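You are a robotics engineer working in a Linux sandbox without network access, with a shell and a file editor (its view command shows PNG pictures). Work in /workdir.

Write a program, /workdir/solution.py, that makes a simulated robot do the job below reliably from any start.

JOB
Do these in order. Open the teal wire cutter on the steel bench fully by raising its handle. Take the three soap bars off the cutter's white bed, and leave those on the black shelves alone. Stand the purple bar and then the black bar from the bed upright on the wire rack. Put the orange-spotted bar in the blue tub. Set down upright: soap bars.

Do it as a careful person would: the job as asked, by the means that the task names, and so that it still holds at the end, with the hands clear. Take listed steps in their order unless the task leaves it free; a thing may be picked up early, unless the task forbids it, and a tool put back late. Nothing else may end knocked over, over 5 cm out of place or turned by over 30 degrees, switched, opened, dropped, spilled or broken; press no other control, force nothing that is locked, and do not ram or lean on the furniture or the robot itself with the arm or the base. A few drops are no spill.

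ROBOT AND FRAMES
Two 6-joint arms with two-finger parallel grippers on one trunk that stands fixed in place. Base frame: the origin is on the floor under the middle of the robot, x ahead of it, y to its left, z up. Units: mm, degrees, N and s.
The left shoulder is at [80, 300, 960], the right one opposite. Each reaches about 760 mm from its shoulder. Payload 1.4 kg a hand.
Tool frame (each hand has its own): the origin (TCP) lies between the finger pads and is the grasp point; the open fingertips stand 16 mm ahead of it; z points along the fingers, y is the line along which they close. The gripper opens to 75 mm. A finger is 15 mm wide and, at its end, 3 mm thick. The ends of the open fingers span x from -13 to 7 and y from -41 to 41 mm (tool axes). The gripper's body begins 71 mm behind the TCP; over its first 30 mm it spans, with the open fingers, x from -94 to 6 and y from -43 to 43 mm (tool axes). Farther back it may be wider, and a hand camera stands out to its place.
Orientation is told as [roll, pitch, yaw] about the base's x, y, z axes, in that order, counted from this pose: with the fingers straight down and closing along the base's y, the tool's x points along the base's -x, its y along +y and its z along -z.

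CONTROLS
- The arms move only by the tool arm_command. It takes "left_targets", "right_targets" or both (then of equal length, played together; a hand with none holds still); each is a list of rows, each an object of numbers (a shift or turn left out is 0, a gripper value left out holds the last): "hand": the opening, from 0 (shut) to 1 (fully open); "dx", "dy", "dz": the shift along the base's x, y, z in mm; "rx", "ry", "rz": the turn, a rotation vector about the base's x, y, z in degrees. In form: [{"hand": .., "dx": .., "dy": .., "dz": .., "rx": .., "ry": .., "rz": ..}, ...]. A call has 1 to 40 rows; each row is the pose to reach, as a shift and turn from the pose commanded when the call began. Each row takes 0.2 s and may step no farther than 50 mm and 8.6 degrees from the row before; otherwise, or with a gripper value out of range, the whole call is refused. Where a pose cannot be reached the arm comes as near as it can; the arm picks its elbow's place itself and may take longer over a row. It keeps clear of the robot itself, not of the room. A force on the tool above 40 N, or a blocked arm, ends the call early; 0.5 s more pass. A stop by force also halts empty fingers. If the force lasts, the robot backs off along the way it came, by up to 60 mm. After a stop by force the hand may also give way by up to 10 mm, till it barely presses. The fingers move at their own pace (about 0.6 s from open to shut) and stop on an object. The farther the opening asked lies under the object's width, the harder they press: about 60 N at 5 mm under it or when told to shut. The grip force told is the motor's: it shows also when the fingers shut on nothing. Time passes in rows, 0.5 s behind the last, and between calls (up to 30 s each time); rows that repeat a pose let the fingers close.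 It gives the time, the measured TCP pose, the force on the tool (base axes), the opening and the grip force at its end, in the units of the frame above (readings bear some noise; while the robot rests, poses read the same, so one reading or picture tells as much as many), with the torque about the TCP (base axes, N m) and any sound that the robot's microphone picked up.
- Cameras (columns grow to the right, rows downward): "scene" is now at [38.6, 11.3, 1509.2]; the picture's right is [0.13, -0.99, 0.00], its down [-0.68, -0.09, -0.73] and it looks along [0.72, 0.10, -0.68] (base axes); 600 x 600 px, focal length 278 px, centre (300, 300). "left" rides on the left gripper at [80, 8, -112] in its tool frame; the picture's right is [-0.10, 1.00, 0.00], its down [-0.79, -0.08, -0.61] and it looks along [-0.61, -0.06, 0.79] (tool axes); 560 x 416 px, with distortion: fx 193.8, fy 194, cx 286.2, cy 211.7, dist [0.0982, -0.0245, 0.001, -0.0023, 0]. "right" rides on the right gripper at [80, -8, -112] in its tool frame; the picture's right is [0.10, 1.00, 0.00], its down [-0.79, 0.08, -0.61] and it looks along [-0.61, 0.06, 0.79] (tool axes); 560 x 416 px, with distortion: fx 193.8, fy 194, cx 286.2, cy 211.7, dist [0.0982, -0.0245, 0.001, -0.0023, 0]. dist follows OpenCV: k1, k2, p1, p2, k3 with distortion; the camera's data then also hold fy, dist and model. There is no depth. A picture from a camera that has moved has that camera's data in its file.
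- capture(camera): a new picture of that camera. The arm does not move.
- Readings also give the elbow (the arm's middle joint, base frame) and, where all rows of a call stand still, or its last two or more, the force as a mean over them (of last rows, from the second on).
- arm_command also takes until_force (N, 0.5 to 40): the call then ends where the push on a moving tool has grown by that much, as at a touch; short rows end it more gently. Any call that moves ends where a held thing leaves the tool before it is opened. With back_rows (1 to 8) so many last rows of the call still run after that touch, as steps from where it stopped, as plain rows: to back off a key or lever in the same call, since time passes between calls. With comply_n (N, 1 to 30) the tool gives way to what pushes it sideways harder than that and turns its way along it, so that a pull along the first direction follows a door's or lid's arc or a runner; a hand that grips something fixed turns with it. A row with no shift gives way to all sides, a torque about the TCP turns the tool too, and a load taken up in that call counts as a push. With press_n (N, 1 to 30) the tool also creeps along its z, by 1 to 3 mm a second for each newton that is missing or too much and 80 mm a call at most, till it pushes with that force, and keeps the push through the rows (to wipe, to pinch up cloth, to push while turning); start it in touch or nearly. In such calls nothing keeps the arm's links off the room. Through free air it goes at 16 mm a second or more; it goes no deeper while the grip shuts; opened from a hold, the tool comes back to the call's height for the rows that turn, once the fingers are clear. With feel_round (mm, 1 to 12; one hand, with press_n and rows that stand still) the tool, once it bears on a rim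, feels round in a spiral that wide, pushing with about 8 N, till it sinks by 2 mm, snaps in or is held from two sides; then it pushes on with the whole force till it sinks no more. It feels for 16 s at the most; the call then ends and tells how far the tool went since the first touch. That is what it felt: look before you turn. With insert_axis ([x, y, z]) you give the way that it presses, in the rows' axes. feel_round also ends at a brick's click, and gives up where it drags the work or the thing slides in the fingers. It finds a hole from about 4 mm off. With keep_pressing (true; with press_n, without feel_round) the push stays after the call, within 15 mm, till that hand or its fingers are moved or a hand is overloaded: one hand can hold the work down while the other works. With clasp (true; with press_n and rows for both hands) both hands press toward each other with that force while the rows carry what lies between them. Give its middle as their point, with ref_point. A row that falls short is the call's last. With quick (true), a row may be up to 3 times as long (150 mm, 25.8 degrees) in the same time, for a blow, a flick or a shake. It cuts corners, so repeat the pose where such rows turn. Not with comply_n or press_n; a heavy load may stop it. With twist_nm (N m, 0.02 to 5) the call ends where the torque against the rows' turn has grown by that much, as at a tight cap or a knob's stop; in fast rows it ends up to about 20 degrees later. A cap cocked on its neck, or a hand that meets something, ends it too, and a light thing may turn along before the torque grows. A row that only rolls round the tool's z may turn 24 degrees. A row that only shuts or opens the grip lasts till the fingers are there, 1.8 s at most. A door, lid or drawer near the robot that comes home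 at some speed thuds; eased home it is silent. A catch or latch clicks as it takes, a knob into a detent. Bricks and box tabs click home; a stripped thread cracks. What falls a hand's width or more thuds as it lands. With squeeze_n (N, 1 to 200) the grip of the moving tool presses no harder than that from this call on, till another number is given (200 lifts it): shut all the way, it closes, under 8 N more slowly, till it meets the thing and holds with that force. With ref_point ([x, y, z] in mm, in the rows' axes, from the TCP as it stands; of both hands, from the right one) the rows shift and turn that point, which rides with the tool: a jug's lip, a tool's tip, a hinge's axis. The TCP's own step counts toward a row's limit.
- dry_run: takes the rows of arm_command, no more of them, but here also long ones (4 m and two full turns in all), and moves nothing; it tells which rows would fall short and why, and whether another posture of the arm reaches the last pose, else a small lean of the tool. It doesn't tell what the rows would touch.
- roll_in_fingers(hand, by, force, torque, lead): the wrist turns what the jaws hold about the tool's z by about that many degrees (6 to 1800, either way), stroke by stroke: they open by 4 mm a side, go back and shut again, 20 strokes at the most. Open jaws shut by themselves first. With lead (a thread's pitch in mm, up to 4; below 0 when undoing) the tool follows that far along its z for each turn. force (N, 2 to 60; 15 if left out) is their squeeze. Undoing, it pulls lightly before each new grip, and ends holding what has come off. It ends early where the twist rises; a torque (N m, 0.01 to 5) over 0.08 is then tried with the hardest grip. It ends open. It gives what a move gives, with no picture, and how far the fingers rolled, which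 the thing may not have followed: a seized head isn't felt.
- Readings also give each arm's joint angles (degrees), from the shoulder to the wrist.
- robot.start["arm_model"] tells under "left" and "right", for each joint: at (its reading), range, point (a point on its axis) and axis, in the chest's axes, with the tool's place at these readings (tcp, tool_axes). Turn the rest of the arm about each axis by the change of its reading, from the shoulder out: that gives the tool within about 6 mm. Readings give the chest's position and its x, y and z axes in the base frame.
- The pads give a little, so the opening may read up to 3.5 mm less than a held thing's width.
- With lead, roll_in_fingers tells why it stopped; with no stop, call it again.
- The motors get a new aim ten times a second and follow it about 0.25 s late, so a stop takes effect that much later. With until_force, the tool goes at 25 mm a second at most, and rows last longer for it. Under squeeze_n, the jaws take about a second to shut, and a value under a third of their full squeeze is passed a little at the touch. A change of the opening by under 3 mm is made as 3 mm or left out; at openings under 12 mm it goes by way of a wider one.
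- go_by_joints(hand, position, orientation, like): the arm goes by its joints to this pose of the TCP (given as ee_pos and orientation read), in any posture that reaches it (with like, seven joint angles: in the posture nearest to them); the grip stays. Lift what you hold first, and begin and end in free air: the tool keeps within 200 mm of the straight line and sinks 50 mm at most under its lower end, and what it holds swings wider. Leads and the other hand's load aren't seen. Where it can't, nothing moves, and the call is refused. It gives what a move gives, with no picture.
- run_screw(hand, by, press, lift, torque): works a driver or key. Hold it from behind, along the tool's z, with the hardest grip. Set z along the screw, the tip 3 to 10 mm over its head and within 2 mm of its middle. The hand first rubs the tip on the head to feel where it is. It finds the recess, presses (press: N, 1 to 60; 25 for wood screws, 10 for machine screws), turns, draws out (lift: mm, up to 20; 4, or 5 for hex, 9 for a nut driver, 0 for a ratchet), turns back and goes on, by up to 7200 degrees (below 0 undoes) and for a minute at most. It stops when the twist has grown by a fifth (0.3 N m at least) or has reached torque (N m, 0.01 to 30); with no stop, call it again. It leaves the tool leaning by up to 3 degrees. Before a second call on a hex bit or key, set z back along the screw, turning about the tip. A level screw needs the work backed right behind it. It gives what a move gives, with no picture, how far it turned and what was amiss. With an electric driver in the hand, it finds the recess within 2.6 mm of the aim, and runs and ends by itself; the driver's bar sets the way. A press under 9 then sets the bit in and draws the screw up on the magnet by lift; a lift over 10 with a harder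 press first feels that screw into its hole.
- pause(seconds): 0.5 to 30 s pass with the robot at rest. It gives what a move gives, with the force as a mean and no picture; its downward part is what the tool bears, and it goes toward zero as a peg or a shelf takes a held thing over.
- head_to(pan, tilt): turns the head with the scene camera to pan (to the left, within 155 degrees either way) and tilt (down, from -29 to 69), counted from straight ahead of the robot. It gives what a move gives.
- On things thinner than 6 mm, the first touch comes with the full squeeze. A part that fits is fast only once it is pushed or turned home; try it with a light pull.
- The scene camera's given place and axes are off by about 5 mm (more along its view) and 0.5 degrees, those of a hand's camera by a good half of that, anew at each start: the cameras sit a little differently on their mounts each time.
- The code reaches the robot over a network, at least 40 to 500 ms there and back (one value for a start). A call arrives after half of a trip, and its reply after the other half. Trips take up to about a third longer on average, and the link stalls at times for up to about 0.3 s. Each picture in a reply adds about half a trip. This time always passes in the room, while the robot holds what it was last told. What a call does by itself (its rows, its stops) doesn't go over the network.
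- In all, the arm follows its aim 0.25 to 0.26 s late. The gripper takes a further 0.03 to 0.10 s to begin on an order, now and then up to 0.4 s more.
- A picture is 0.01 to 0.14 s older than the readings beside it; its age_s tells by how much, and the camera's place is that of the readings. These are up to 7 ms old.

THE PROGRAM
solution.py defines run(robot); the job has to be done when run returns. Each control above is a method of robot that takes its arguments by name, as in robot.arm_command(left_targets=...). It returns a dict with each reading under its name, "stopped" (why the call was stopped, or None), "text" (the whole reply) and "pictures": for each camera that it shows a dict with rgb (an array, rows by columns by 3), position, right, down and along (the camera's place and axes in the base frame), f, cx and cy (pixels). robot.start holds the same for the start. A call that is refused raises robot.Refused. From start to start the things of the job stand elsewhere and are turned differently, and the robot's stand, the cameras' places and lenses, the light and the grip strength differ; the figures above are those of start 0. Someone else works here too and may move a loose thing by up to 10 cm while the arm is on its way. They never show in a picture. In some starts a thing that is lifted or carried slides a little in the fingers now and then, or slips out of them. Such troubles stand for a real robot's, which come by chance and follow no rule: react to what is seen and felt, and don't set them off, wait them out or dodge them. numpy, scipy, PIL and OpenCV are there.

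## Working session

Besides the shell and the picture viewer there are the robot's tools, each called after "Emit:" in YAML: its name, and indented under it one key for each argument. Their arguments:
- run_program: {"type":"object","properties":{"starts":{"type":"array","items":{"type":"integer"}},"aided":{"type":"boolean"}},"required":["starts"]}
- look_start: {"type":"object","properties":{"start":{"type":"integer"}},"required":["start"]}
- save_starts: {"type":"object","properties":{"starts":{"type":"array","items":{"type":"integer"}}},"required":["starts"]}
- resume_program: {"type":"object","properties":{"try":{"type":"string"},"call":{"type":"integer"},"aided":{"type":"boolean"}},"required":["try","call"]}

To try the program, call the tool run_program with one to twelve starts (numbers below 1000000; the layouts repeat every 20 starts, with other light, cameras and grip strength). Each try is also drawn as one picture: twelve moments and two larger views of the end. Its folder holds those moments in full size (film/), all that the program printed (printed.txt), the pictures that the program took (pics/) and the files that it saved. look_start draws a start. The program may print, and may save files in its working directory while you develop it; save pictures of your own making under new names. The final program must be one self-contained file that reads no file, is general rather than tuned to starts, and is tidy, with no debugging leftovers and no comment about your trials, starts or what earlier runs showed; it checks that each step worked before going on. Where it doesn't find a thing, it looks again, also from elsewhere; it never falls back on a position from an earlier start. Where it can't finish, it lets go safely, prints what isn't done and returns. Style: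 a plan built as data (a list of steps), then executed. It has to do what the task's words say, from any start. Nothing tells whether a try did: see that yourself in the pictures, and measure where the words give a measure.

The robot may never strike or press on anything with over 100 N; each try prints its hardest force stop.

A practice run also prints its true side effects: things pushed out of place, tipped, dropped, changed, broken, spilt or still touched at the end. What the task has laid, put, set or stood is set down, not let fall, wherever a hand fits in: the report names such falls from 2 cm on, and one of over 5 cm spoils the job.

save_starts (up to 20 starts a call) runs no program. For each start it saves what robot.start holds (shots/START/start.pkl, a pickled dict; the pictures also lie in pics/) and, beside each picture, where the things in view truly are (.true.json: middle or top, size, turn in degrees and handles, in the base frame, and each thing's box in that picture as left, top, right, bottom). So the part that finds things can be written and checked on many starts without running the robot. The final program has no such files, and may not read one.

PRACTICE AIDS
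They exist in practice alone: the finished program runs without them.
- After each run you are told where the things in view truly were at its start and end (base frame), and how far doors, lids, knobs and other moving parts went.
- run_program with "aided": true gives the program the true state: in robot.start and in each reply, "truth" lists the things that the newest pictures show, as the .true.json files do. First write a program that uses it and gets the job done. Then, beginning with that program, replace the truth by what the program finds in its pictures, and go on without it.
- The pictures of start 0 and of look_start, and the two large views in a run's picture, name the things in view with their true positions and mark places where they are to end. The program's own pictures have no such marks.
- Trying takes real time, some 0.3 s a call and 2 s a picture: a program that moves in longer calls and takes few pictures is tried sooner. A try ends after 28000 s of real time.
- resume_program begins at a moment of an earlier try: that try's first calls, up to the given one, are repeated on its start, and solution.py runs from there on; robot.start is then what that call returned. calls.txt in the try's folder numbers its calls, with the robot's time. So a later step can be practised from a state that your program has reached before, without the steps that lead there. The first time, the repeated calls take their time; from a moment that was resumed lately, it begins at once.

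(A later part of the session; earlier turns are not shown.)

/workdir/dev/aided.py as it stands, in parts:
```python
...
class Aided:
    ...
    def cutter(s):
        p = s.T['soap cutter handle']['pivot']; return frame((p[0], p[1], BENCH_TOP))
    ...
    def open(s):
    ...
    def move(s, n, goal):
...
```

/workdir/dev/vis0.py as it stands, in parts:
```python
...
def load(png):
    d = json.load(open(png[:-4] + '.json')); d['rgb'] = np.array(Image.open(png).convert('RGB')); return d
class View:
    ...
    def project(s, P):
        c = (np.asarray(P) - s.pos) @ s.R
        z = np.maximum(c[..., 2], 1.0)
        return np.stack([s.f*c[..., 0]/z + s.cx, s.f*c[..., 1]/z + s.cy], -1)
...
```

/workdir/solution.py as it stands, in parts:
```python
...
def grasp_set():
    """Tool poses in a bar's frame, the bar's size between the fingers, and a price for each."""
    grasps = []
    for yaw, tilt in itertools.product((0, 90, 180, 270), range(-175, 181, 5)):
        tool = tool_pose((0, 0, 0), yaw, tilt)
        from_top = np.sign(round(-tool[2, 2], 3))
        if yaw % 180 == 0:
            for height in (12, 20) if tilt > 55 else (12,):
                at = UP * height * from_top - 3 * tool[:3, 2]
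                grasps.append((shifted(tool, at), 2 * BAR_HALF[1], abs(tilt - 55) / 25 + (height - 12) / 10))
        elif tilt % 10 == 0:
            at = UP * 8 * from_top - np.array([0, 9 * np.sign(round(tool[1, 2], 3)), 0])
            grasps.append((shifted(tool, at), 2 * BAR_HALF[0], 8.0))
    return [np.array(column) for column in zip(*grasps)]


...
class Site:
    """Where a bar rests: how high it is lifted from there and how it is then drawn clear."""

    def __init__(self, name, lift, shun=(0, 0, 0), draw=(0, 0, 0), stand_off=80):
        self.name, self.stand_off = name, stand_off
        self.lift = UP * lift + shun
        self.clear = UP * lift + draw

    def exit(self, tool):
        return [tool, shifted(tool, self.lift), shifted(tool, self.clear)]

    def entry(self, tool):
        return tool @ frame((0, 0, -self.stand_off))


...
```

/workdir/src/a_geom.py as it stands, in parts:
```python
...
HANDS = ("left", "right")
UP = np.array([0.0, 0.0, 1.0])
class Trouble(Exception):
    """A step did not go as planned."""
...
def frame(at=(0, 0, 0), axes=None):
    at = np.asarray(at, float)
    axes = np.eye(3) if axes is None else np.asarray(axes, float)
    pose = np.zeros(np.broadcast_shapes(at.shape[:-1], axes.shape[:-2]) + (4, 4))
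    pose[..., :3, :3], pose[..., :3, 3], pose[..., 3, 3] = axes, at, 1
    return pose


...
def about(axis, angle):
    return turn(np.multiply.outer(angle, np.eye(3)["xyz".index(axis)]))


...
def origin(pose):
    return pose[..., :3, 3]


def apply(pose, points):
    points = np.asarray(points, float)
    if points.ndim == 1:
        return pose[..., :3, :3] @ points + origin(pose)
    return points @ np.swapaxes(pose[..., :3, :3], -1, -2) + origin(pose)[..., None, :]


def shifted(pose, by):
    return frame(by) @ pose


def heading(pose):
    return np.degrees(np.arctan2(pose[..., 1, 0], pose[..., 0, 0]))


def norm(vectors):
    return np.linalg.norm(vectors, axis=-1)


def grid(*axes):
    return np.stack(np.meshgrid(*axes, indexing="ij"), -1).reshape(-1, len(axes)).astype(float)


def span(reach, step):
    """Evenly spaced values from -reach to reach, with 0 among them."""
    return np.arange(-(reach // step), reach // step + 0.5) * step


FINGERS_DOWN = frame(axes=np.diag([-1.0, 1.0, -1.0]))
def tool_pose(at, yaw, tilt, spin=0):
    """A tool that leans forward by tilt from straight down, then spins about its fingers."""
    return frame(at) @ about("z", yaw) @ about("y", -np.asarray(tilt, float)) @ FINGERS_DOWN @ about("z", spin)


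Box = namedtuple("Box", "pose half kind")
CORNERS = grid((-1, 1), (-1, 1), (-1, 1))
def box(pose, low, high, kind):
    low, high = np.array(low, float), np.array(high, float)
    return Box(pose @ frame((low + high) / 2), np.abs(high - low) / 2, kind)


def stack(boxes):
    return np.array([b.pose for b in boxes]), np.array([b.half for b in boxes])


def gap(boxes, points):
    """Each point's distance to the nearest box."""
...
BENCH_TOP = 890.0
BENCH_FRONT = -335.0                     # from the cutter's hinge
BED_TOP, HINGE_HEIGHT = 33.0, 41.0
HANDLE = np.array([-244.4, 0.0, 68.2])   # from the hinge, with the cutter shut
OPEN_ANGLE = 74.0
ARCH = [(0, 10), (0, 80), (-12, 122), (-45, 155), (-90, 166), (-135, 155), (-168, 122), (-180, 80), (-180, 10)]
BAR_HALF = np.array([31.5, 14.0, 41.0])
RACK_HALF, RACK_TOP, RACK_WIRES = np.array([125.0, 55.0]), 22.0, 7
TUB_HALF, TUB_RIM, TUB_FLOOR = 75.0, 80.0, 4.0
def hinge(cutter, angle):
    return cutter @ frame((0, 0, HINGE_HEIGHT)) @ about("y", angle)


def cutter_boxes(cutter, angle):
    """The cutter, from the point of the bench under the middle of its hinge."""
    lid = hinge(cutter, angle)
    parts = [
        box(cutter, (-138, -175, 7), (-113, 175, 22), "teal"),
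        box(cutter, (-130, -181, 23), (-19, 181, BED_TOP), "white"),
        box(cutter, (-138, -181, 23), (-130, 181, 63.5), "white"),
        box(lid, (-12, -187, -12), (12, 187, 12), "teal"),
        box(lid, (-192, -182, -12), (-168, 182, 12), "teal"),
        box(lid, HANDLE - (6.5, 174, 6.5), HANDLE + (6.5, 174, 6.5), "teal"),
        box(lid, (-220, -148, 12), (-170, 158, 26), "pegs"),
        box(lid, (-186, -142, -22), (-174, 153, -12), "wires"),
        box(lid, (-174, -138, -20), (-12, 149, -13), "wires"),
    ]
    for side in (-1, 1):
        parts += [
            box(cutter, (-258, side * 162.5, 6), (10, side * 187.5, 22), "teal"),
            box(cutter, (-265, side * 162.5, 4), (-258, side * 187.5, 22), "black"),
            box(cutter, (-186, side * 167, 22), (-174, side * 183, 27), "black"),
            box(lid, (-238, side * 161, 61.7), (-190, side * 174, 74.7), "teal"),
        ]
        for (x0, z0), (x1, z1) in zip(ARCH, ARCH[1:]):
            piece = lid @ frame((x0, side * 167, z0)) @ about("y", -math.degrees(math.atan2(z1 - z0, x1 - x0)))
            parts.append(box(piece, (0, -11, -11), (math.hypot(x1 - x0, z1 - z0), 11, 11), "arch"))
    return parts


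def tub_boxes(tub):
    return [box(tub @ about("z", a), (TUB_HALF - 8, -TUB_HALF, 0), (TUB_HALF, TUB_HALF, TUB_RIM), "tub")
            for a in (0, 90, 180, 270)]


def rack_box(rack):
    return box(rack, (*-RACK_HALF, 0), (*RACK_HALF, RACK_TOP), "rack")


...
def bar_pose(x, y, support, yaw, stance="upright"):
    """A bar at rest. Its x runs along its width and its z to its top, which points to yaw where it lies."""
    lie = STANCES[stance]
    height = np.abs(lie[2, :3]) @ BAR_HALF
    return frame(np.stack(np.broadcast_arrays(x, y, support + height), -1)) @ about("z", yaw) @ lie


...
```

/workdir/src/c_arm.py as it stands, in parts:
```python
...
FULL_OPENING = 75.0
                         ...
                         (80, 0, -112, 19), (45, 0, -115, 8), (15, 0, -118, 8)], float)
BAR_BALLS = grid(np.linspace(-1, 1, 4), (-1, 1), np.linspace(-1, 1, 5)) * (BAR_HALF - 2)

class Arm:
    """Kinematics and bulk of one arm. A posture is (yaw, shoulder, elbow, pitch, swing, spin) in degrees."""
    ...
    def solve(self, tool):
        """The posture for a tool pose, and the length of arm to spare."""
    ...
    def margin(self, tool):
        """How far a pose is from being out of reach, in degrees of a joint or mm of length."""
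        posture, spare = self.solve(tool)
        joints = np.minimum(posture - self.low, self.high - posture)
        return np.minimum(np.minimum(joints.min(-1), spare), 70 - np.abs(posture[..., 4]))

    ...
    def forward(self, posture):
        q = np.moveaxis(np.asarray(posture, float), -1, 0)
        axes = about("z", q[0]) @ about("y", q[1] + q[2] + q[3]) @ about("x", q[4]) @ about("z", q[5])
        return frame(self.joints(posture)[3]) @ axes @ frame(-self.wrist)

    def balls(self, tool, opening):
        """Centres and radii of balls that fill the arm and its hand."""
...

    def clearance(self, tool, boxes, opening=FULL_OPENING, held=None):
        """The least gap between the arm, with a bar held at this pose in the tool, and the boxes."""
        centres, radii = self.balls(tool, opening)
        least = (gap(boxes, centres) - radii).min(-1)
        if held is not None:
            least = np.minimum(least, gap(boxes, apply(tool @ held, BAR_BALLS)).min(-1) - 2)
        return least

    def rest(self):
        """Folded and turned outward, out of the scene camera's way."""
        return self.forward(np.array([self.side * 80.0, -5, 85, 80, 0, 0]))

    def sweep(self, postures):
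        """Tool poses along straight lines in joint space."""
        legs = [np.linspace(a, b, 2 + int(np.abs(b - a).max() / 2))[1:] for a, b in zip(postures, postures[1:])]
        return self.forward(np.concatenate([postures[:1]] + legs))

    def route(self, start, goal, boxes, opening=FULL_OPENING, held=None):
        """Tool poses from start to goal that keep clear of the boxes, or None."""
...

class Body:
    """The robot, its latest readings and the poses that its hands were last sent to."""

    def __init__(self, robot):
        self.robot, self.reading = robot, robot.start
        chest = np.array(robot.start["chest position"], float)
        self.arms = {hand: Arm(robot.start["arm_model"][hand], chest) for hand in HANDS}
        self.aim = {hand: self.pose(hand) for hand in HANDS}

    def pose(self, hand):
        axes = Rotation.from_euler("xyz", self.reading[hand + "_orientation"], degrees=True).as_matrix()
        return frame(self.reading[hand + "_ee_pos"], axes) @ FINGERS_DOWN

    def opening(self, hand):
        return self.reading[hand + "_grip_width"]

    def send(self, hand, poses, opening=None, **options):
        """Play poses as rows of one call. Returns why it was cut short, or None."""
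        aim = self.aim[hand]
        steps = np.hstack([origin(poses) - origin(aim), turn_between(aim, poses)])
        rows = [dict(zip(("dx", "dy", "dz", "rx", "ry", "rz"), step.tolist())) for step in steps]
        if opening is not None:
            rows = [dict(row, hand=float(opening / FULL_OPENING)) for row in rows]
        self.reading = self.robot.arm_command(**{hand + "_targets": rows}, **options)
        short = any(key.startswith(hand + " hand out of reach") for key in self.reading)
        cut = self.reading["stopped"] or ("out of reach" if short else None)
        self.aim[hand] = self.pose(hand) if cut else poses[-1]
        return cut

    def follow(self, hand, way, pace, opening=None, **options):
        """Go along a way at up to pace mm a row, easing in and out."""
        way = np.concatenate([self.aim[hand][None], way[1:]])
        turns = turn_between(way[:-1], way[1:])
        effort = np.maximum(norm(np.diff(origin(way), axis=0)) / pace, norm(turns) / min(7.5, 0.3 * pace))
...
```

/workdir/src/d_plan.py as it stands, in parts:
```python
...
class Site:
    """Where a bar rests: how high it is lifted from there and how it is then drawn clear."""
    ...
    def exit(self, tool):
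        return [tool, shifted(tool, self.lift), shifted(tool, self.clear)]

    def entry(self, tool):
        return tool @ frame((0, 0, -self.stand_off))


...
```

View /workdir/pics/m.png

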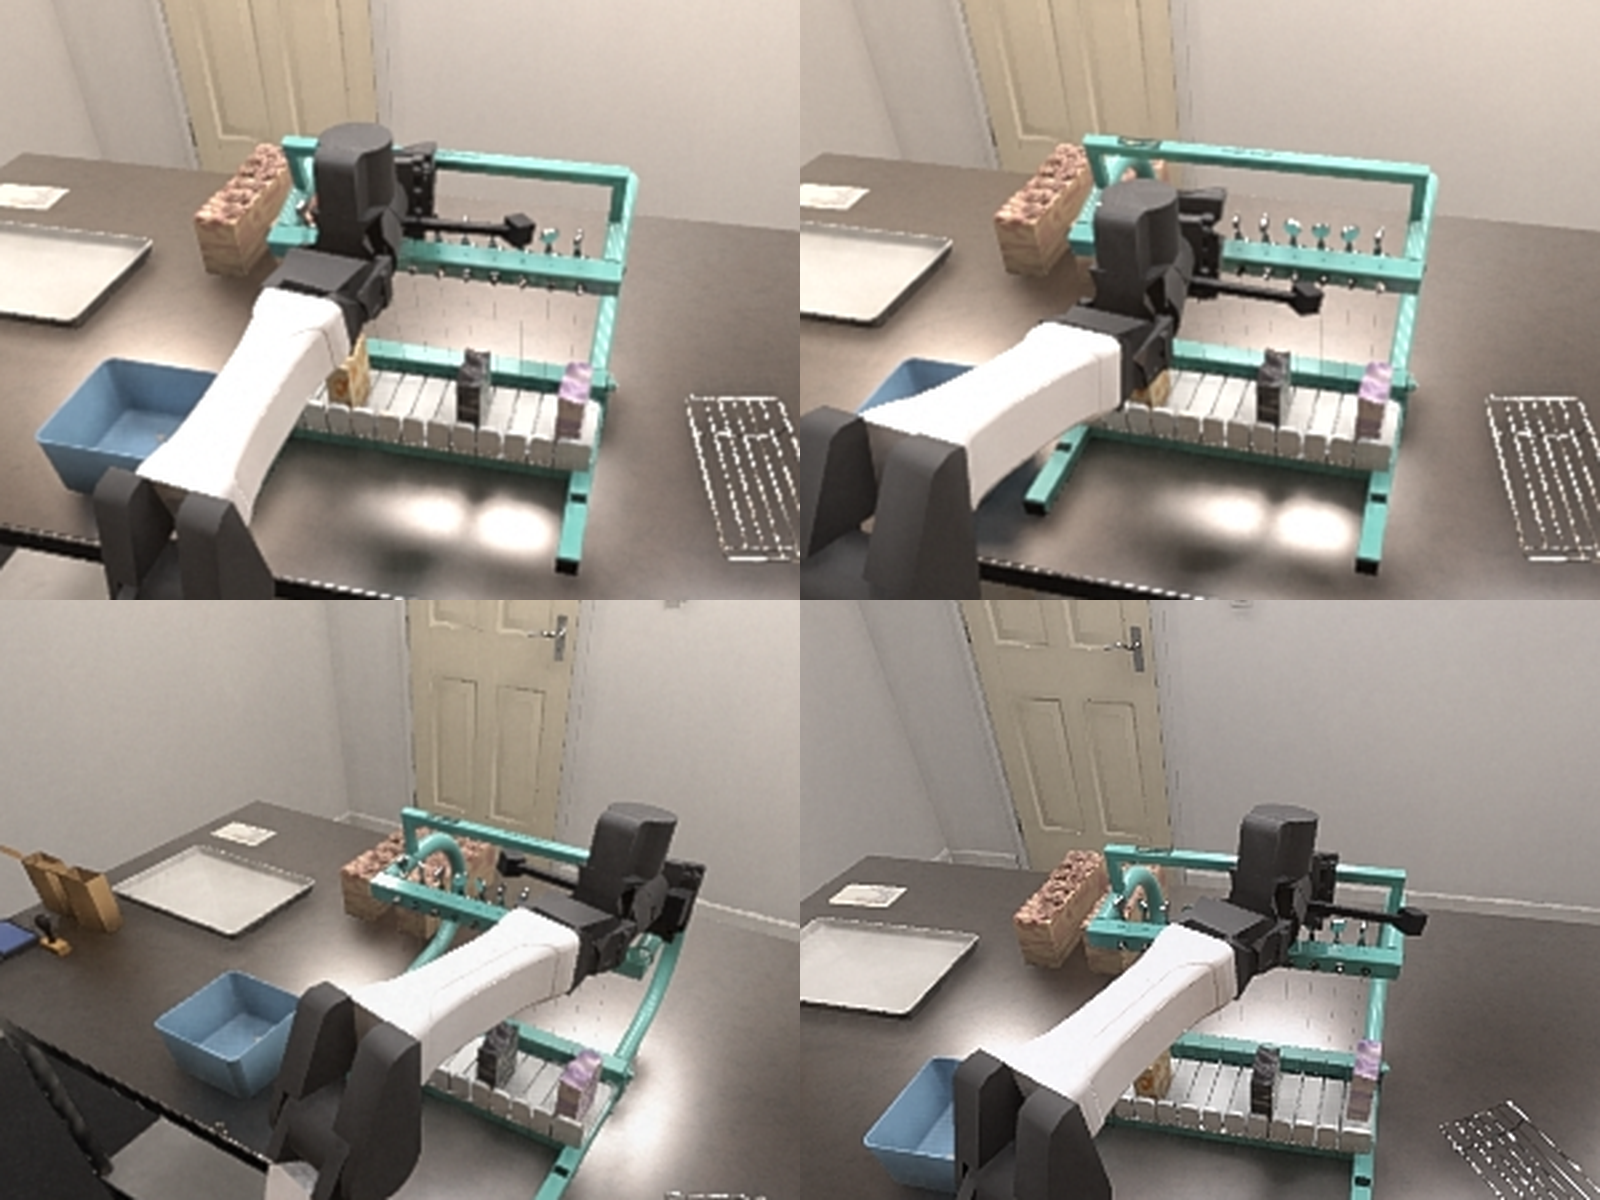

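```bash
cd /workdir && cat src/a_geom.py src/c_arm.py src/d_plan.py > dev/lib.py && python3 - <<'E'
import sys,pickle; sys.path.insert(0,'dev')
from lib import *
from vis0 import View
from PIL import Image
ims=[]
for r in ('006_start7','006_start1','006_start6'):
    L=pickle.load(open(f'runs/{r}/log.pkl','rb'))
    for e in L:
        if e['tag'] in('handle','handle2'):
            rd=e['reading']; v=View(e['pic'])
            T=frame(rd['left_ee_pos'],Rotation.from_euler('xyz',rd['left_orientation'],degrees=True).as_matrix())@FINGERS_DOWN
            p=e['T']['soap cutter handle']; C=frame((*p['pivot'][:2],890)); H=hinge(C,p['now'])
            c=v.project(origin(T)); x0,y0=int(c[0])-55,int(c[1])-35
            im=cv2.resize(v.rgb[y0:y0+90,x0:x0+110],None,fx=5,fy=5,interpolation=cv2.INTER_CUBIC)
            def dot(P,col):
                u=(v.project(P)-(x0,y0)+.5)*5; cv2.circle(im,(int(u[0]),int(u[1])),3,col,-1)
            dot(origin(T),(255,0,0)); dot(apply(T,(80,8,-112)),(255,255,0))
            for y in range(-170,171,20): dot(apply(H,HANDLE+(0,y,0)),(0,0,255))
            for q in grid((-94,6),(-43,43),(-71,)): dot(apply(T,q),(0,255,0))
            ims.append(im); print(r,e['tag'],p['handles'],rd['left_ee_pos'])
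Image.fromarray(np.vstack([np.hstack(ims[0::2]),np.hstack(ims[1::2])])).save('pics/m.png')
E
python3 - <<'E'
import json
for s in range(20):
    T=json.load(open(f'/workdir/shots/{s}/pics/000_scene.true.json')) if True else 0
    T=T if isinstance(T,list) else T.get('things',T)
    d={t['name']:t for t in T}
    print(s,d['soap cutter handle']['pivot'][:2],end='; ')
E
```

```text
006_start7 handle [[791.0, 200.0, 1185.0]] [773.9, 227.7, 1233.6]
006_start7 handle2 [[795.0, 200.0, 1185.0]] [721.6, 220.4, 1155.6]
006_start1 handle [[692.0, 350.0, 1182.0]] [697.9, 229.7, 1191.6]
006_start1 handle2 [[701.0, 350.0, 1180.0]] [635.0, 229.4, 1191.6]
006_start6 handle [[694.0, 150.0, 1181.0]] [700.4, 59.3, 1194.4]
006_start6 handle2 [[653.0, 150.0, 1185.0]] [639.7, 60.9, 1196.5]
0 [700.0, 100.0]; 1 [650.0, 350.0]; 2 [750.0, -50.0]; 3 [800.0, -200.0]; 4 [750.0, 50.0]; 5 [700.0, 0.0]; 6 [650.0, 150.0]; 7 [800.0, 200.0]; 8 [700.0, 200.0]; 9 [700.0, 100.0]; 10 [650.0, 150.0]; 11 [650.0, 150.0]; 12 [700.0, 50.0]; 13 [650.0, 150.0]; 14 [650.0, 50.0]; 15 [700.0, 100.0]; 16 [650.0, 150.0]; 17 [750.0, 50.0]; 18 [650.0, -50.0]; 19 [700.0, 50.0]; 
```

View /workdir/pics/m.png

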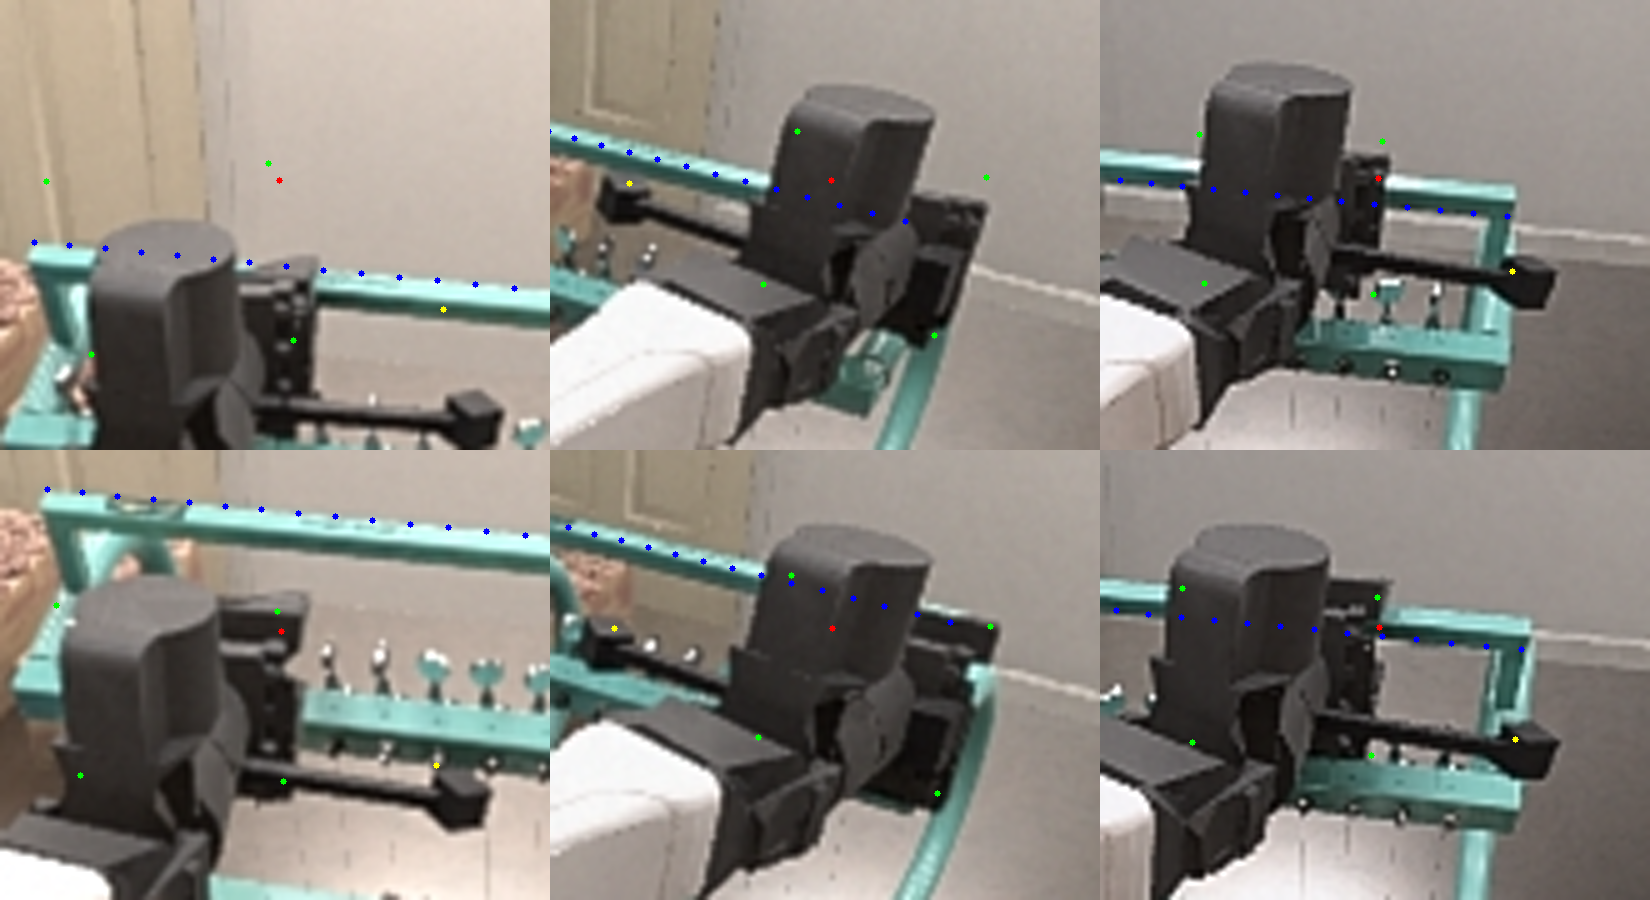

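```bash
cd /workdir && cat > dev/layouts.py <<'E'
import json,pickle,numpy as np
def layout(s):
    T=json.load(open(f'/workdir/shots/{s}/pics/000_scene.true.json'))
    T=T if isinstance(T,list) else T.get('things',T)
    return T
def start(s): return pickle.load(open(f'/workdir/shots/{s}/start.pkl','rb'))
E
python3 - <<'E'
import sys; sys.path.insert(0,'dev')
from lib import *
from layouts import *
T=layout(0)
for t in T: print({k:v for k,v in t.items() if k!='box'})
st=start(0)
class R: start=st
b=Body(R); a=b.arms['left']; print(a.low.round(),a.high.round(),a.base,a.lead,a.upper,a.fore,a.link,a.wrist)
for s in (0,1,7):
    d={t['name']:t for t in layout(s)}; p=d['soap cutter handle']['pivot']; C=frame((p[0],p[1],890)); tub=C@frame((-200,310,0))
    B=cutter_boxes(C,86)+tub_boxes(tub)+[box(C,(BENCH_FRONT,-1500,-40),(600,1500,0),'bench')]
    for tilt in (30,40,50,55,60):
        tool=tool_pose(origin(tub)+(15,0,4+41+16),0,tilt); site=Site('tub',100,stand_off=110)
        st_=site.exit(tool)[:2]+[site.entry(tool),tool@frame((0,0,-55))]
        print(s,tilt,[round(float(a.margin(x))) for x in st_],[round(float(a.clearance(x,B,o))) for o in (75,48,28) for x in st_])
E
```

```text
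{'name': 'soap cutter handle', 'centre': [684.0, 100.0, 1054.0], 'handles': [[595.0, 100.0, 1162.0]], 'moves': 'turns', 'axis': [0.0, 1.0, 0.0], 'pivot': [700.0, 100.0, 931.0], 'now': 50.0, 'shut_open': [0.0, 74.0]}
{'name': 'lavender soap bar', 'centre': [623.0, -59.0, 965.0], 'size': [28.0, 63.0, 84.0], 'yaw': -99.0, 'tilt': 0, 'foot_top_z': [923.0, 1006.0]}
{'name': 'wire drying rack', 'top': [554.0, -253.0, 912.0], 'size': [230.0, 96.0], 'yaw': 93.0}
{'name': 'charcoal soap bar', 'centre': [605.0, 56.0, 965.0], 'size': [28.0, 63.0, 84.0], 'yaw': 92.0, 'tilt': 1, 'foot_top_z': [923.0, 1007.0]}
{'name': 'orange-spotted soap bar', 'centre': [605.0, 200.0, 965.0], 'size': [28.0, 63.0, 84.0], 'yaw': 90.0, 'tilt': 0, 'foot_top_z': [923.0, 1006.0]}
{'name': 'scrap tub', 'centre': [500.0, 410.0, 930.0], 'size': [150.0, 150.0, 80.0], 'yaw': 90.0, 'tilt': 0, 'foot_top_z': [890.0, 970.0]}
{'name': 'wire drying rack', 'centre': [554.0, -253.0, 901.0], 'size': [253.0, 114.0, 22.0], 'yaw': 93.0, 'tilt': 0, 'foot_top_z': [890.0, 912.0]}
{'name': 'sponge', 'centre': [600.0, -480.0, 906.0], 'corners': [[551.0, -502.0, 893.0], [639.0, -517.0, 893.0], [649.0, -458.0, 907.0], [561.0, -443.0, 919.0]], 'top_z': 922.0}
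{'name': 'eleventh wire peg', 'centre': [578.0, 248.0, 1104.0], 'handles': [[578.0, 248.0, 1104.0]], 'moves': 'turns', 'axis': [0.64, 0.0, -0.77], 'pivot': [588.0, 248.0, 1091.0], 'now': -0.0, 'shut_open': [0.0, 360.0]}
{'name': 'wire soap cutter', 'centre': [574.0, 100.0, 922.0], 'size': [398.0, 278.0, 64.0], 'yaw': 90.0, 'tilt': 0, 'foot_top_z': [890.0, 953.0]}
{'name': 'alcohol spray bottle', 'centre': [480.0, -640.0, 1002.0], 'size': [99.0, 52.0, 225.0], 'yaw': -90.0, 'tilt': 0, 'foot_top_z': [890.0, 1115.0]}
[-173.  -88.  -12.  -74.  -88. -118.] [148. 118. 161. 102.  88. 118.] [ 60.  299.9 960. ] 20.000249998437518 264.0212491448368 252.3259400061753 73.992161052055 [-4.39738028e+01 -2.30597864e-02 -1.66316812e+02]
0 30 [44, 19, 26, 36] [9, 71, 67, 28, 22, 77, 71, 40, 27, 78, 71, 49]
0 40 [60, 38, 44, 53] [9, 73, 56, 26, 21, 79, 56, 39, 27, 79, 56, 46]
0 50 [57, 56, 53, 55] [8, 75, 42, 24, 21, 80, 42, 34, 26, 80, 42, 34]
0 55 [56, 56, 51, 54] [7, 74, 34, 24, 20, 74, 34, 27, 24, 74, 34, 27]
0 60 [54, 54, 45, 48] [7, 63, 27, 20, 17, 63, 27, 20, 17, 63, 27, 20]
1 30 [3, -48, -17, -4] [9, 71, 67, 28, 22, 77, 71, 40, 27, 78, 71, 49]
1 40 [35, -17, 19, 29] [9, 73, 56, 26, 21, 79, 56, 39, 27, 79, 56, 46]
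1 50 [34, 16, 29, 32] [8, 75, 42, 24, 21, 80, 42, 34, 26, 80, 42, 34]
1 55 [31, 31, 25, 28] [7, 74, 34, 24, 20, 74, 34, 27, 24, 74, 34, 27]
1 60 [27, 27, 20, 24] [7, 63, 27, 20, 17, 63, 27, 20, 17, 63, 27, 20]
7 30 [-28, -76, -32, -27] [9, 71, 67, 28, 22, 77, 71, 40, 27, 78, 71, 49]
7 40 [12, -36, 24, 21] [9, 73, 56, 26, 21, 79, 56, 39, 27, 79, 56, 46]
7 50 [51, 4, 48, 50] [8, 75, 42, 24, 21, 80, 42, 34, 26, 80, 42, 34]
7 55 [49, 24, 45, 48] [7, 74, 34, 24, 20, 74, 34, 27, 24, 74, 34, 27]
7 60 [48, 44, 43, 46] [7, 63, 27, 20, 17, 63, 27, 20, 17, 63, 27, 20]
```

```bash
cd /workdir && python3 - <<'E'
import re
s=open('src/c_arm.py').read()
old=s[s.index("    def clearance(self"):s.index("    def sweep(self")]
new='''    def clearance(self, tool, boxes, opening=FULL_OPENING, held=None):
        """The least gap between the arm, with a bar held at this pose in the tool, and the boxes."""
        centres, radii = self.balls(tool, opening)
        least = (gap([b for b in boxes if b.kind != "brink"], centres) - radii).min(-1)
        if held is not None:
            least = np.minimum(least, gap(boxes, apply(tool @ held, BAR_BALLS)).min(-1) - 2)
        return least

    def rest(self):
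        """Folded and turned outward, out of the scene camera's way."""
        return self.forward(np.array([self.side * 80.0, *FOLDED]))

    def fold(self, tool):
        """Tool poses that draw the hand in before they turn the arm to its rest."""
        posture = self.solve(tool)[0]
        return self.sweep(np.array([posture, [posture[0], *FOLDED], self.solve(self.rest())[0]]))

'''
s=s.replace(old,new)
s=s.replace("BAR_BALLS = grid","FOLDED = (-15, 92, 80, 0, 0)\nBAR_BALLS = grid")
old=s[s.index("class Body:"):s.index("    def opening(self, hand)")]
new='''class Body:
    """The robot, its latest readings and the poses that its hands were last sent to."""

    def __init__(self, robot):
        self.robot, self.reading = robot, robot.start
        chest = np.array(robot.start["chest position"], float)
        self.arms = {hand: Arm(robot.start["arm_model"][hand], chest) for hand in HANDS}
        self.bias = {hand: np.eye(4) for hand in HANDS}
        self.aim = {hand: self.pose(hand) for hand in HANDS}

    def read_pose(self, hand):
        axes = Rotation.from_euler("xyz", self.reading[hand + "_orientation"], degrees=True).as_matrix()
        return frame(self.reading[hand + "_ee_pos"], axes) @ FINGERS_DOWN

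    def pose(self, hand):
        return self.read_pose(hand) @ self.bias[hand]

    def rebase(self, hand, bias):
        """Take the hand to lie at this pose in the frame that its motors report."""
        self.aim[hand] = self.aim[hand] @ np.linalg.inv(self.bias[hand]) @ bias
        self.bias[hand] = bias

    def lag(self, hand):
        return origin(self.pose(hand)) - origin(self.aim[hand])

'''
s=s.replace(old,new)
open('src/c_arm.py','w').write(s)
E
cat > src/d_plan.py <<'E'


# ---------------------------------------------------------------- what is known of the bench

class Site:
    """Where a bar rests: how high it is lifted from there and how it is then drawn clear."""

    def __init__(self, name, lift, shun=(0, 0, 0), draw=(0, 0, 0), stand_off=80):
        self.name, self.stand_off = name, stand_off
        self.lift = UP * lift + shun
        self.clear = UP * lift + draw

    def exit(self, tool):
        return [tool, shifted(tool, self.lift), shifted(tool, self.clear)]

    def entry(self, tool, share=1.0):
        return tool @ frame((0, 0, -share * self.stand_off))


SITES = {"rack": Site("rack", 48), "bench": Site("bench", 48), "tub": Site("tub", 105, stand_off=100)}


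class Bench:
    """The poses of the things, as last seen."""

    def __init__(self):
        self.cutter = self.angle = self.rack = self.tub = self.crumbs = None
        self.bars = {}

    def fixtures(self):
        boxes = cutter_boxes(self.cutter, self.angle)
        boxes += [] if self.tub is None else tub_boxes(self.tub)
        return boxes + ([] if self.rack is None else [rack_box(self.rack)])

    def things(self, without=None):
        return self.fixtures() + [Box(bar, BAR_HALF, colour) for colour, bar in self.bars.items() if colour != without]

    def extent(self):
        """The lowest and highest corner of the work area, in the cutter's frame."""
        poses, halves = stack([b for b in self.things() if b.kind != "arch"])
        corners = apply(np.linalg.inv(self.cutter) @ poses, CORNERS * halves[:, None]).reshape(-1, 3)
        return corners.min(0), corners.max(0)

    def obstacles(self, without=None):
        """The things, the bench, and the space beside and behind the work area, where other things stand."""
        low, high = self.extent()
        return self.things(without) + [
            box(self.cutter, (BENCH_FRONT, -1500, -40), (900, 1500, 0), "bench"),
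            box(self.cutter, (BENCH_FRONT - 400, -1500, -40), (BENCH_FRONT - 35, 1500, 600), "brink"),
            box(self.cutter, (BENCH_FRONT + 40, low[1] - 130, 0), (900, -1500, 250), "clutter"),
            box(self.cutter, (BENCH_FRONT + 40, high[1] + 130, 0), (900, 1500, 250), "clutter"),
            box(self.cutter, (high[0] + 40, -1500, 0), (900, 1500, 140), "clutter")]

    def support(self, points):
        """The name and the height of what lies under each point."""
        names = np.full(points.shape[:-1], "bench")
        heights = np.zeros(points.shape[:-1])
        tops = [("bed", self.cutter @ frame((-74.5, 0, 0)), (55.5, 181), BED_TOP),
                ("rack", self.rack, RACK_HALF, RACK_TOP), ("tub", self.tub, TUB_HALF, TUB_FLOOR)]
        for name, pose, half, height in tops:
            if pose is not None:
                over = (np.abs(apply(np.linalg.inv(pose), points)[..., :2]) < half).all(-1)
                names, heights = np.where(over, name, names), np.where(over, height, heights)
        return names, heights + BENCH_TOP

    def site(self, bar):
        name = str(self.support(origin(bar))[0])
        if name != "bed":
            return SITES[name]
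        ahead = self.cutter[:3, 0]
        front, back = np.percentile(apply(np.linalg.inv(self.cutter) @ bar, CORNERS * BAR_HALF)[:, 0], (0, 100))
        return Site("bed", 52, ahead * np.clip(-124 - front, -22, 3), ahead * (-153 - back))

    def spots(self, place, colour, others_to_come=0):
        """Upright poses for a bar on the rack or in the tub, and a price for each."""
        others = [b for b in self.things(colour) if b.kind != "rack"]
        if place == "rack":
            along, skew, yaw = grid(span(80, 20), span(50, 10), (90, 270)).T
            spots = self.rack @ bar_pose(along, 0, RACK_TOP, yaw + skew)
            distance = norm(origin(spots) - apply(self.cutter, (-450, 0, 0)))
            prices = (np.abs(skew) / 32) ** 3 + np.maximum(np.abs(along) - 60, 0) / 10
            if others_to_come:
                prices += np.maximum(60 - np.abs(along), 0) / 4 + (distance.max() - distance) / 40
            room = gap(others, apply(spots, BAR_BALLS)).min(1)
            return spots[room > 22], (prices + np.maximum(45 - room, 0) / 4)[room > 22]
        x, y, yaw = grid(span(30, 10), span(30, 10), np.arange(0, 360, 15)).T
        spots = self.tub @ bar_pose(x, y, TUB_FLOOR, yaw)
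        room = gap(others, apply(spots, BAR_BALLS)).min(1)
        prices = np.maximum(28 - room, 0) / 4
        for crumb in self.crumbs:
            beyond = np.abs(apply(np.linalg.inv(spots), apply(self.tub, crumb))[:, :2]) - BAR_HALF[:2]
            prices += np.clip(1 - norm(np.maximum(beyond, 0)) / 22, 0, 1) ** 2 * 25
        best = np.argsort(np.where(room > 16, prices, np.inf))[:min(160, np.sum(room > 16))]
        return spots[best], prices[best]

    def rests(self, colour):
        """Poses on the open bench where a bar can be put down to take it anew, and a price for each."""
        low, high = self.extent()
        x, y, yaw = grid(np.arange(BENCH_FRONT + 55, -60, 45), np.arange(low[1], high[1], 60), np.arange(0, 360, 30)).T
        rests = self.cutter @ bar_pose(x, y, 0, yaw)
        room = gap(self.things(colour), apply(rests, BAR_BALLS)).min(1)
        return rests[room > 25], (np.maximum(BENCH_FRONT + 110 - x, 0) / 25)[room > 25]


# ---------------------------------------------------------------- planning grasps and set-downs

def grasp_set():
    """Tool poses in a bar's frame, the bar's size between the fingers, and a price for each."""
    grasps = []
    for yaw, tilt in itertools.product((0, 90, 180, 270), range(-175, 181, 5)):
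        tool = tool_pose((0, 0, 0), yaw, tilt)
        from_top = np.sign(round(-tool[2, 2], 3))
        if yaw % 180 == 0:
            for height in (12, 20) if tilt > 55 else (12,):
                at = UP * height * from_top - 3 * tool[:3, 2]
                grasps.append((shifted(tool, at), 2 * BAR_HALF[1], abs(tilt - 55) / 25 + (height - 12) / 10))
        elif tilt % 10 == 0:
            at = UP * 8 * from_top - np.array([0, 9 * np.sign(round(tool[1, 2], 3)), 0])
            grasps.append((shifted(tool, at), 2 * BAR_HALF[0], 8.0))
    return [np.array(column) for column in zip(*grasps)]


GRASPS, GRASP_WIDTHS, GRASP_PRICES = grasp_set()
RELEASES = np.minimum(GRASP_WIDTHS + 24, FULL_OPENING)
Move = namedtuple("Move", "price hand grasp site spot")


def visit_prices(arm, site, bars, boxes, picking, chosen=True):
    """What it costs to pick or to place each bar pose with each grasp; inf where it cannot be done."""
    tools = bars[:, None] @ GRASPS[None]
    price = np.full(tools.shape[:2], np.inf)
    spots, grasps = np.nonzero((tools[..., 2, 2] < -0.25) & chosen)
    tools = tools[spots, grasps]
    stations = site.exit(tools) + [site.entry(tools), site.entry(tools, 0.5)]
    margin = np.min([arm.margin(station) for station in stations], 0)
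    openings = np.full(len(tools), FULL_OPENING) if picking else RELEASES[grasps]
    room = np.where(margin > 3, 99.0, 0)
    for station, opening in itertools.product(stations, np.unique(openings)):
        keep = (room > 0.5) & (openings == opening)
        room[keep] = np.minimum(room[keep], arm.clearance(station[keep], boxes, opening))
    keep = room > 0.5
    price[spots[keep], grasps[keep]] = (np.maximum(0, 1 - margin[keep] / 20) ** 2 * 6
                                        + np.maximum(0, 1 - room[keep] / 25) ** 2 * 10)
    return price


def cheapest(hand, site, spots, total, count=6):
    order = np.argsort(total, axis=None)[:count]
    return [Move(total[s, g], hand, g, site, spots[s])
            for s, g in zip(*np.unravel_index(order, total.shape)) if np.isfinite(total[s, g])]


def plan_moves(arms, bench, colour, place, others_to_come):
    """Ways to move a bar next, the best first: to its place, or to a rest from where another grasp gets it on."""
    bar, boxes, goal = bench.bars[colour], bench.obstacles(colour), SITES[place]
    spots, spot_prices = bench.spots(place, colour, others_to_come)
    here = {hand: visit_prices(arm, bench.site(bar), bar[None], boxes, True)[0] + GRASP_PRICES
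            for hand, arm in arms.items()}
    there = {hand: visit_prices(arm, goal, spots, boxes, False) + spot_prices[:, None] for hand, arm in arms.items()}
    moves = [move for hand in arms for move in cheapest(hand, goal, spots, there[hand] + here[hand])]
    if len(spots) and min((move.price for move in moves), default=np.inf) > 12:
        rests, rest_prices = bench.rests(colour)
        at_rest = {hand: visit_prices(arm, SITES["bench"], rests, boxes, True) for hand, arm in arms.items()}
        onward = {hand: there[hand].min(0) for hand in arms}
        for _ in range(2):
            from_rest = np.min([(at_rest[hand] + GRASP_PRICES + onward[hand]).min(1) for hand in arms], 0)
            via = {hand: at_rest[hand] + (from_rest + rest_prices + 10)[:, None] for hand in arms}
            onward = {hand: np.minimum(onward[hand], via[hand].min(0)) for hand in arms}
        moves += [move for hand in arms for move in cheapest(hand, SITES["bench"], rests, via[hand] + here[hand])]
    return sorted(moves, key=lambda move: move.price)


HandleGrip = namedtuple("HandleGrip", "hand side yaw tilt spin depth end")


def handle_pose(cutter, grip, angle, back=0):
    """The tool pose that holds the handle with the cutter open by this angle, or stands back from there."""
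    at = apply(hinge(cutter, angle), HANDLE + np.multiply.outer(grip.side, (0, 1, 0))[..., None, :])[..., 0, :]
    return tool_pose(at, heading(cutter) + grip.yaw, grip.tilt, grip.spin) @ frame(np.multiply.outer(grip.depth - back, UP))


def plan_handle(arms, bench):
    """The grip on the handle that lets a hand take it farthest, with its lower finger clear of the pegs."""
    def around(angle):
        return [b for b in cutter_boxes(bench.cutter, angle) if b.kind != "handle"]

    options = grid(span(120, 20), span(30, 10), (65, 70, 75, 80, 90), (90, -90), (2, -5))
    ends = np.arange(min(bench.angle + 4, 66), 84.5)
    best = []
    for hand, arm in arms.items():
        grips = HandleGrip(hand, *options.T, None)
        start, stand_off = (handle_pose(bench.cutter, grips, bench.angle, back) for back in (0, 70))
        margin = np.minimum(arm.margin(start), arm.margin(stand_off))
        within = [np.minimum(*(arm.margin(handle_pose(bench.cutter, grips, end, back)) for back in (0, 60))) for end in ends]
        reach = np.cumprod(np.array(within) > 6, 0).sum(0)
        room = arm.clearance(start, around(bench.angle), HANDLE_OPENING)
        over_pegs = np.zeros(len(options))
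        for n in np.unique(reach[reach > 0]):
            last = handle_pose(bench.cutter, grips, ends[n - 1])[reach == n]
            over_pegs[reach == n] = arm.clearance(last, around(ends[n - 1]), HANDLE_RELEASE)
        score = (2 * reach + np.minimum(margin, 20) / 4 + np.minimum(room, 15) / 2 + np.minimum(over_pegs, 6)
                 - np.abs(grips.yaw) / 8 - np.abs(grips.side) / 80 + grips.depth / 3)
        score[(margin < 3) | (room < 4) | (reach == 0)] = -np.inf
        n = score.argmax()
        best.append((score[n], HandleGrip(hand, *options[n], ends[reach[n] - 1])))
    score, grip = max(best, key=lambda option: option[0])
    if not np.isfinite(score):
        raise Trouble("the handle is out of reach")
    return grip
E
python3 - <<'E'
s=open('/workdir/src/a_geom.py').read()
s=s.replace('box(lid, HANDLE - (6.5, 174, 6.5), HANDLE + (6.5, 174, 6.5), "teal")','box(lid, HANDLE - (7, 174, 7), HANDLE + (7, 174, 7), "handle")')
s=s.replace("OPEN_ANGLE = 74.0\n","HANDLE_OPENING, HANDLE_RELEASE = 50.0, 30.0\n")
open('/workdir/src/a_geom.py','w').write(s)
E
cat > dev/plan_all.py <<'E'
import sys,time; sys.path.insert(0,'dev')
from lib import *
from layouts import *
NAMES = {"purple": "lavender soap bar", "black": "charcoal soap bar", "orange": "orange-spotted soap bar"}
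def bench_of(s):
    T=layout(s); d={t['name']:t for t in T if 'centre' in t}; p=d['soap cutter handle']['pivot']
    b=Bench(); b.cutter=frame((p[0],p[1],890)); b.angle=50
    b.tub=b.cutter@frame((-200,310,0)); r=d['wire drying rack']; b.rack=frame((*r['centre'][:2],890))@about('z',r['yaw'])
    for c,n in NAMES.items(): b.bars[c]=bar_pose(*d[n]['centre'][:2],923,d[n]['yaw']+90)
    b.crumbs=[(-30,-29,4),(18,-26,4),(30,3,4)]
    return b
class R: start=start(0)
body=Body(R)
if __name__=='__main__':
  for s in map(int,sys.argv[1:]):
    b=bench_of(s); t0=time.time()
    g=plan_handle(body.arms,b); out=f'{s} {origin(b.cutter)[:2]} r{heading(b.rack):.0f} H {g.hand[0]} {[int(x) for x in g[1:]]} |'
    b.angle=86
    for c,pl,more in (('purple','rack',1),('black','rack',0),('orange','tub',0)):
        for k in range(3):
            M=plan_moves(body.arms,b,c,pl,more)
            if not M: out+=f' {c} NONE'; break
            m=M[0]; G=GRASPS[m.grasp]; site=b.site(b.bars[c]); tool=b.bars[c]@G; arm=body.arms[m.hand]
            r1=arm.route(arm.rest(),site.entry(tool),b.obstacles()); r2=arm.route(site.exit(tool)[-1],m.site.exit(m.spot@G)[-1],b.obstacles(c),28,np.linalg.inv(G))
            ref={'rack':b.rack,'tub':b.tub,'bench':b.cutter}[m.site.name]; loc=np.linalg.inv(ref)@m.spot
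            b.bars[c]=m.spot
            r3=arm.route(m.site.entry(m.spot@G),arm.rest(),b.obstacles(),52)
            out+=f" {c[0]}:{m.price:.0f}{m.hand[0]} t{math.degrees(math.acos(-G[2,2])):.0f} {m.site.name[0]}({loc[0,3]:.0f},{loc[1,3]:.0f},{heading(loc):.0f})"+''.join('!%d'%i for i,r in enumerate((r1,r2,r3)) if r is None)
            if m.site.name==pl: break
    print(out,f'{time.time()-t0:.0f}s')
E
cat src/a_geom.py src/c_arm.py src/d_plan.py > dev/lib.py; export OMP_NUM_THREADS=1; (python3 dev/plan_all.py $(seq 0 9) > /tmp/a.txt 2>&1 & python3 dev/plan_all.py $(seq 10 19) > /tmp/b.txt 2>&1; wait); cat /tmp/a.txt /tmp/b.txt
```

```text
0 [700. 100.] r93 H l [120, 0, 75, -90, -5, 83] | p:1r t60 r(-60,-0,-90) b:1r t70 r(60,-0,90) o:6l t45 t(-10,20,-150) 3s
Traceback (most recent call last):
  File "/workdir/dev/plan_all.py", line 16, in <module>
    b=bench_of(s); t0=time.time()
  File "/workdir/dev/plan_all.py", line 9, in bench_of
    for c,n in NAMES.items(): b.bars[c]=bar_pose(*d[n]['centre'][:2],923,d[n]['yaw']+90)
                                                  ~^^^
KeyError: 'orange-spotted soap bar'
Traceback (most recent call last):
  File "/workdir/dev/plan_all.py", line 16, in <module>
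    b=bench_of(s); t0=time.time()
  File "/workdir/dev/plan_all.py", line 8, in bench_of
    b.tub=b.cutter@frame((-200,310,0)); r=d['wire drying rack']; b.rack=frame((*r['centre'][:2],890))@about('z',r['yaw'])
                                          ~^^^^^^^^^^^^^^^^^^^^
KeyError: 'wire drying rack'
```

```bash
cd /workdir && python3 - <<'E'
s=open('dev/layouts.py').read()
s=s.replace("    return T\n","""    for c in ('left','right'):
        try: T=json.load(open(f'/workdir/shots/{s}/pics/000_{c}.true.json'))+T
        except FileNotFoundError: pass
    return T
""")
open('dev/layouts.py','w').write(s)
s=open('dev/plan_all.py').read()
s=s.replace("r=d['wire drying rack'];","r=d.get('wire drying rack',dict(centre=[p[0]-170,p[1]-370],yaw=60));")
s=s.replace("b.bars[c]=bar_pose(*d[n]['centre'][:2],923,d[n]['yaw']+90)","b.bars[c]=bar_pose(*d[n]['centre'][:2],923,d[n]['yaw']+90) if n in d else b.cutter@bar_pose(-95,dict(purple=-156,black=-44,orange=100)[c],33,0)")
open('dev/plan_all.py','w').write(s)
E
export OMP_NUM_THREADS=1; (python3 dev/plan_all.py $(seq 0 9) > /tmp/a.txt 2>&1 & python3 dev/plan_all.py $(seq 10 19) > /tmp/b.txt 2>&1; wait); cat /tmp/a.txt /tmp/b.txt
```

```text
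Traceback (most recent call last):
  File "/workdir/dev/plan_all.py", line 16, in <module>
    b=bench_of(s); t0=time.time()
  File "/workdir/dev/plan_all.py", line 6, in bench_of
    T=layout(s); d={t['name']:t for t in T if 'centre' in t}; p=d['soap cutter handle']['pivot']
  File "/workdir/dev/layouts.py", line 6, in layout
    try: T=json.load(open(f'/workdir/shots/{s}/pics/000_{c}.true.json'))+T
           ~~~~~~~~~~~~~~~~~~~~~~~~~~~~~~~~~~~~~~~~~~~~~~~~~~~~~~~~~~~~~^~
TypeError: unsupported operand type(s) for +: 'dict' and 'list'
Traceback (most recent call last):
  File "/workdir/dev/plan_all.py", line 16, in <module>
    b=bench_of(s); t0=time.time()
  File "/workdir/dev/plan_all.py", line 6, in bench_of
    T=layout(s); d={t['name']:t for t in T if 'centre' in t}; p=d['soap cutter handle']['pivot']
  File "/workdir/dev/layouts.py", line 6, in layout
    try: T=json.load(open(f'/workdir/shots/{s}/pics/000_{c}.true.json'))+T
           ~~~~~~~~~~~~~~~~~~~~~~~~~~~~~~~~~~~~~~~~~~~~~~~~~~~~~~~~~~~~~^~
TypeError: unsupported operand type(s) for +: 'dict' and 'list'
```

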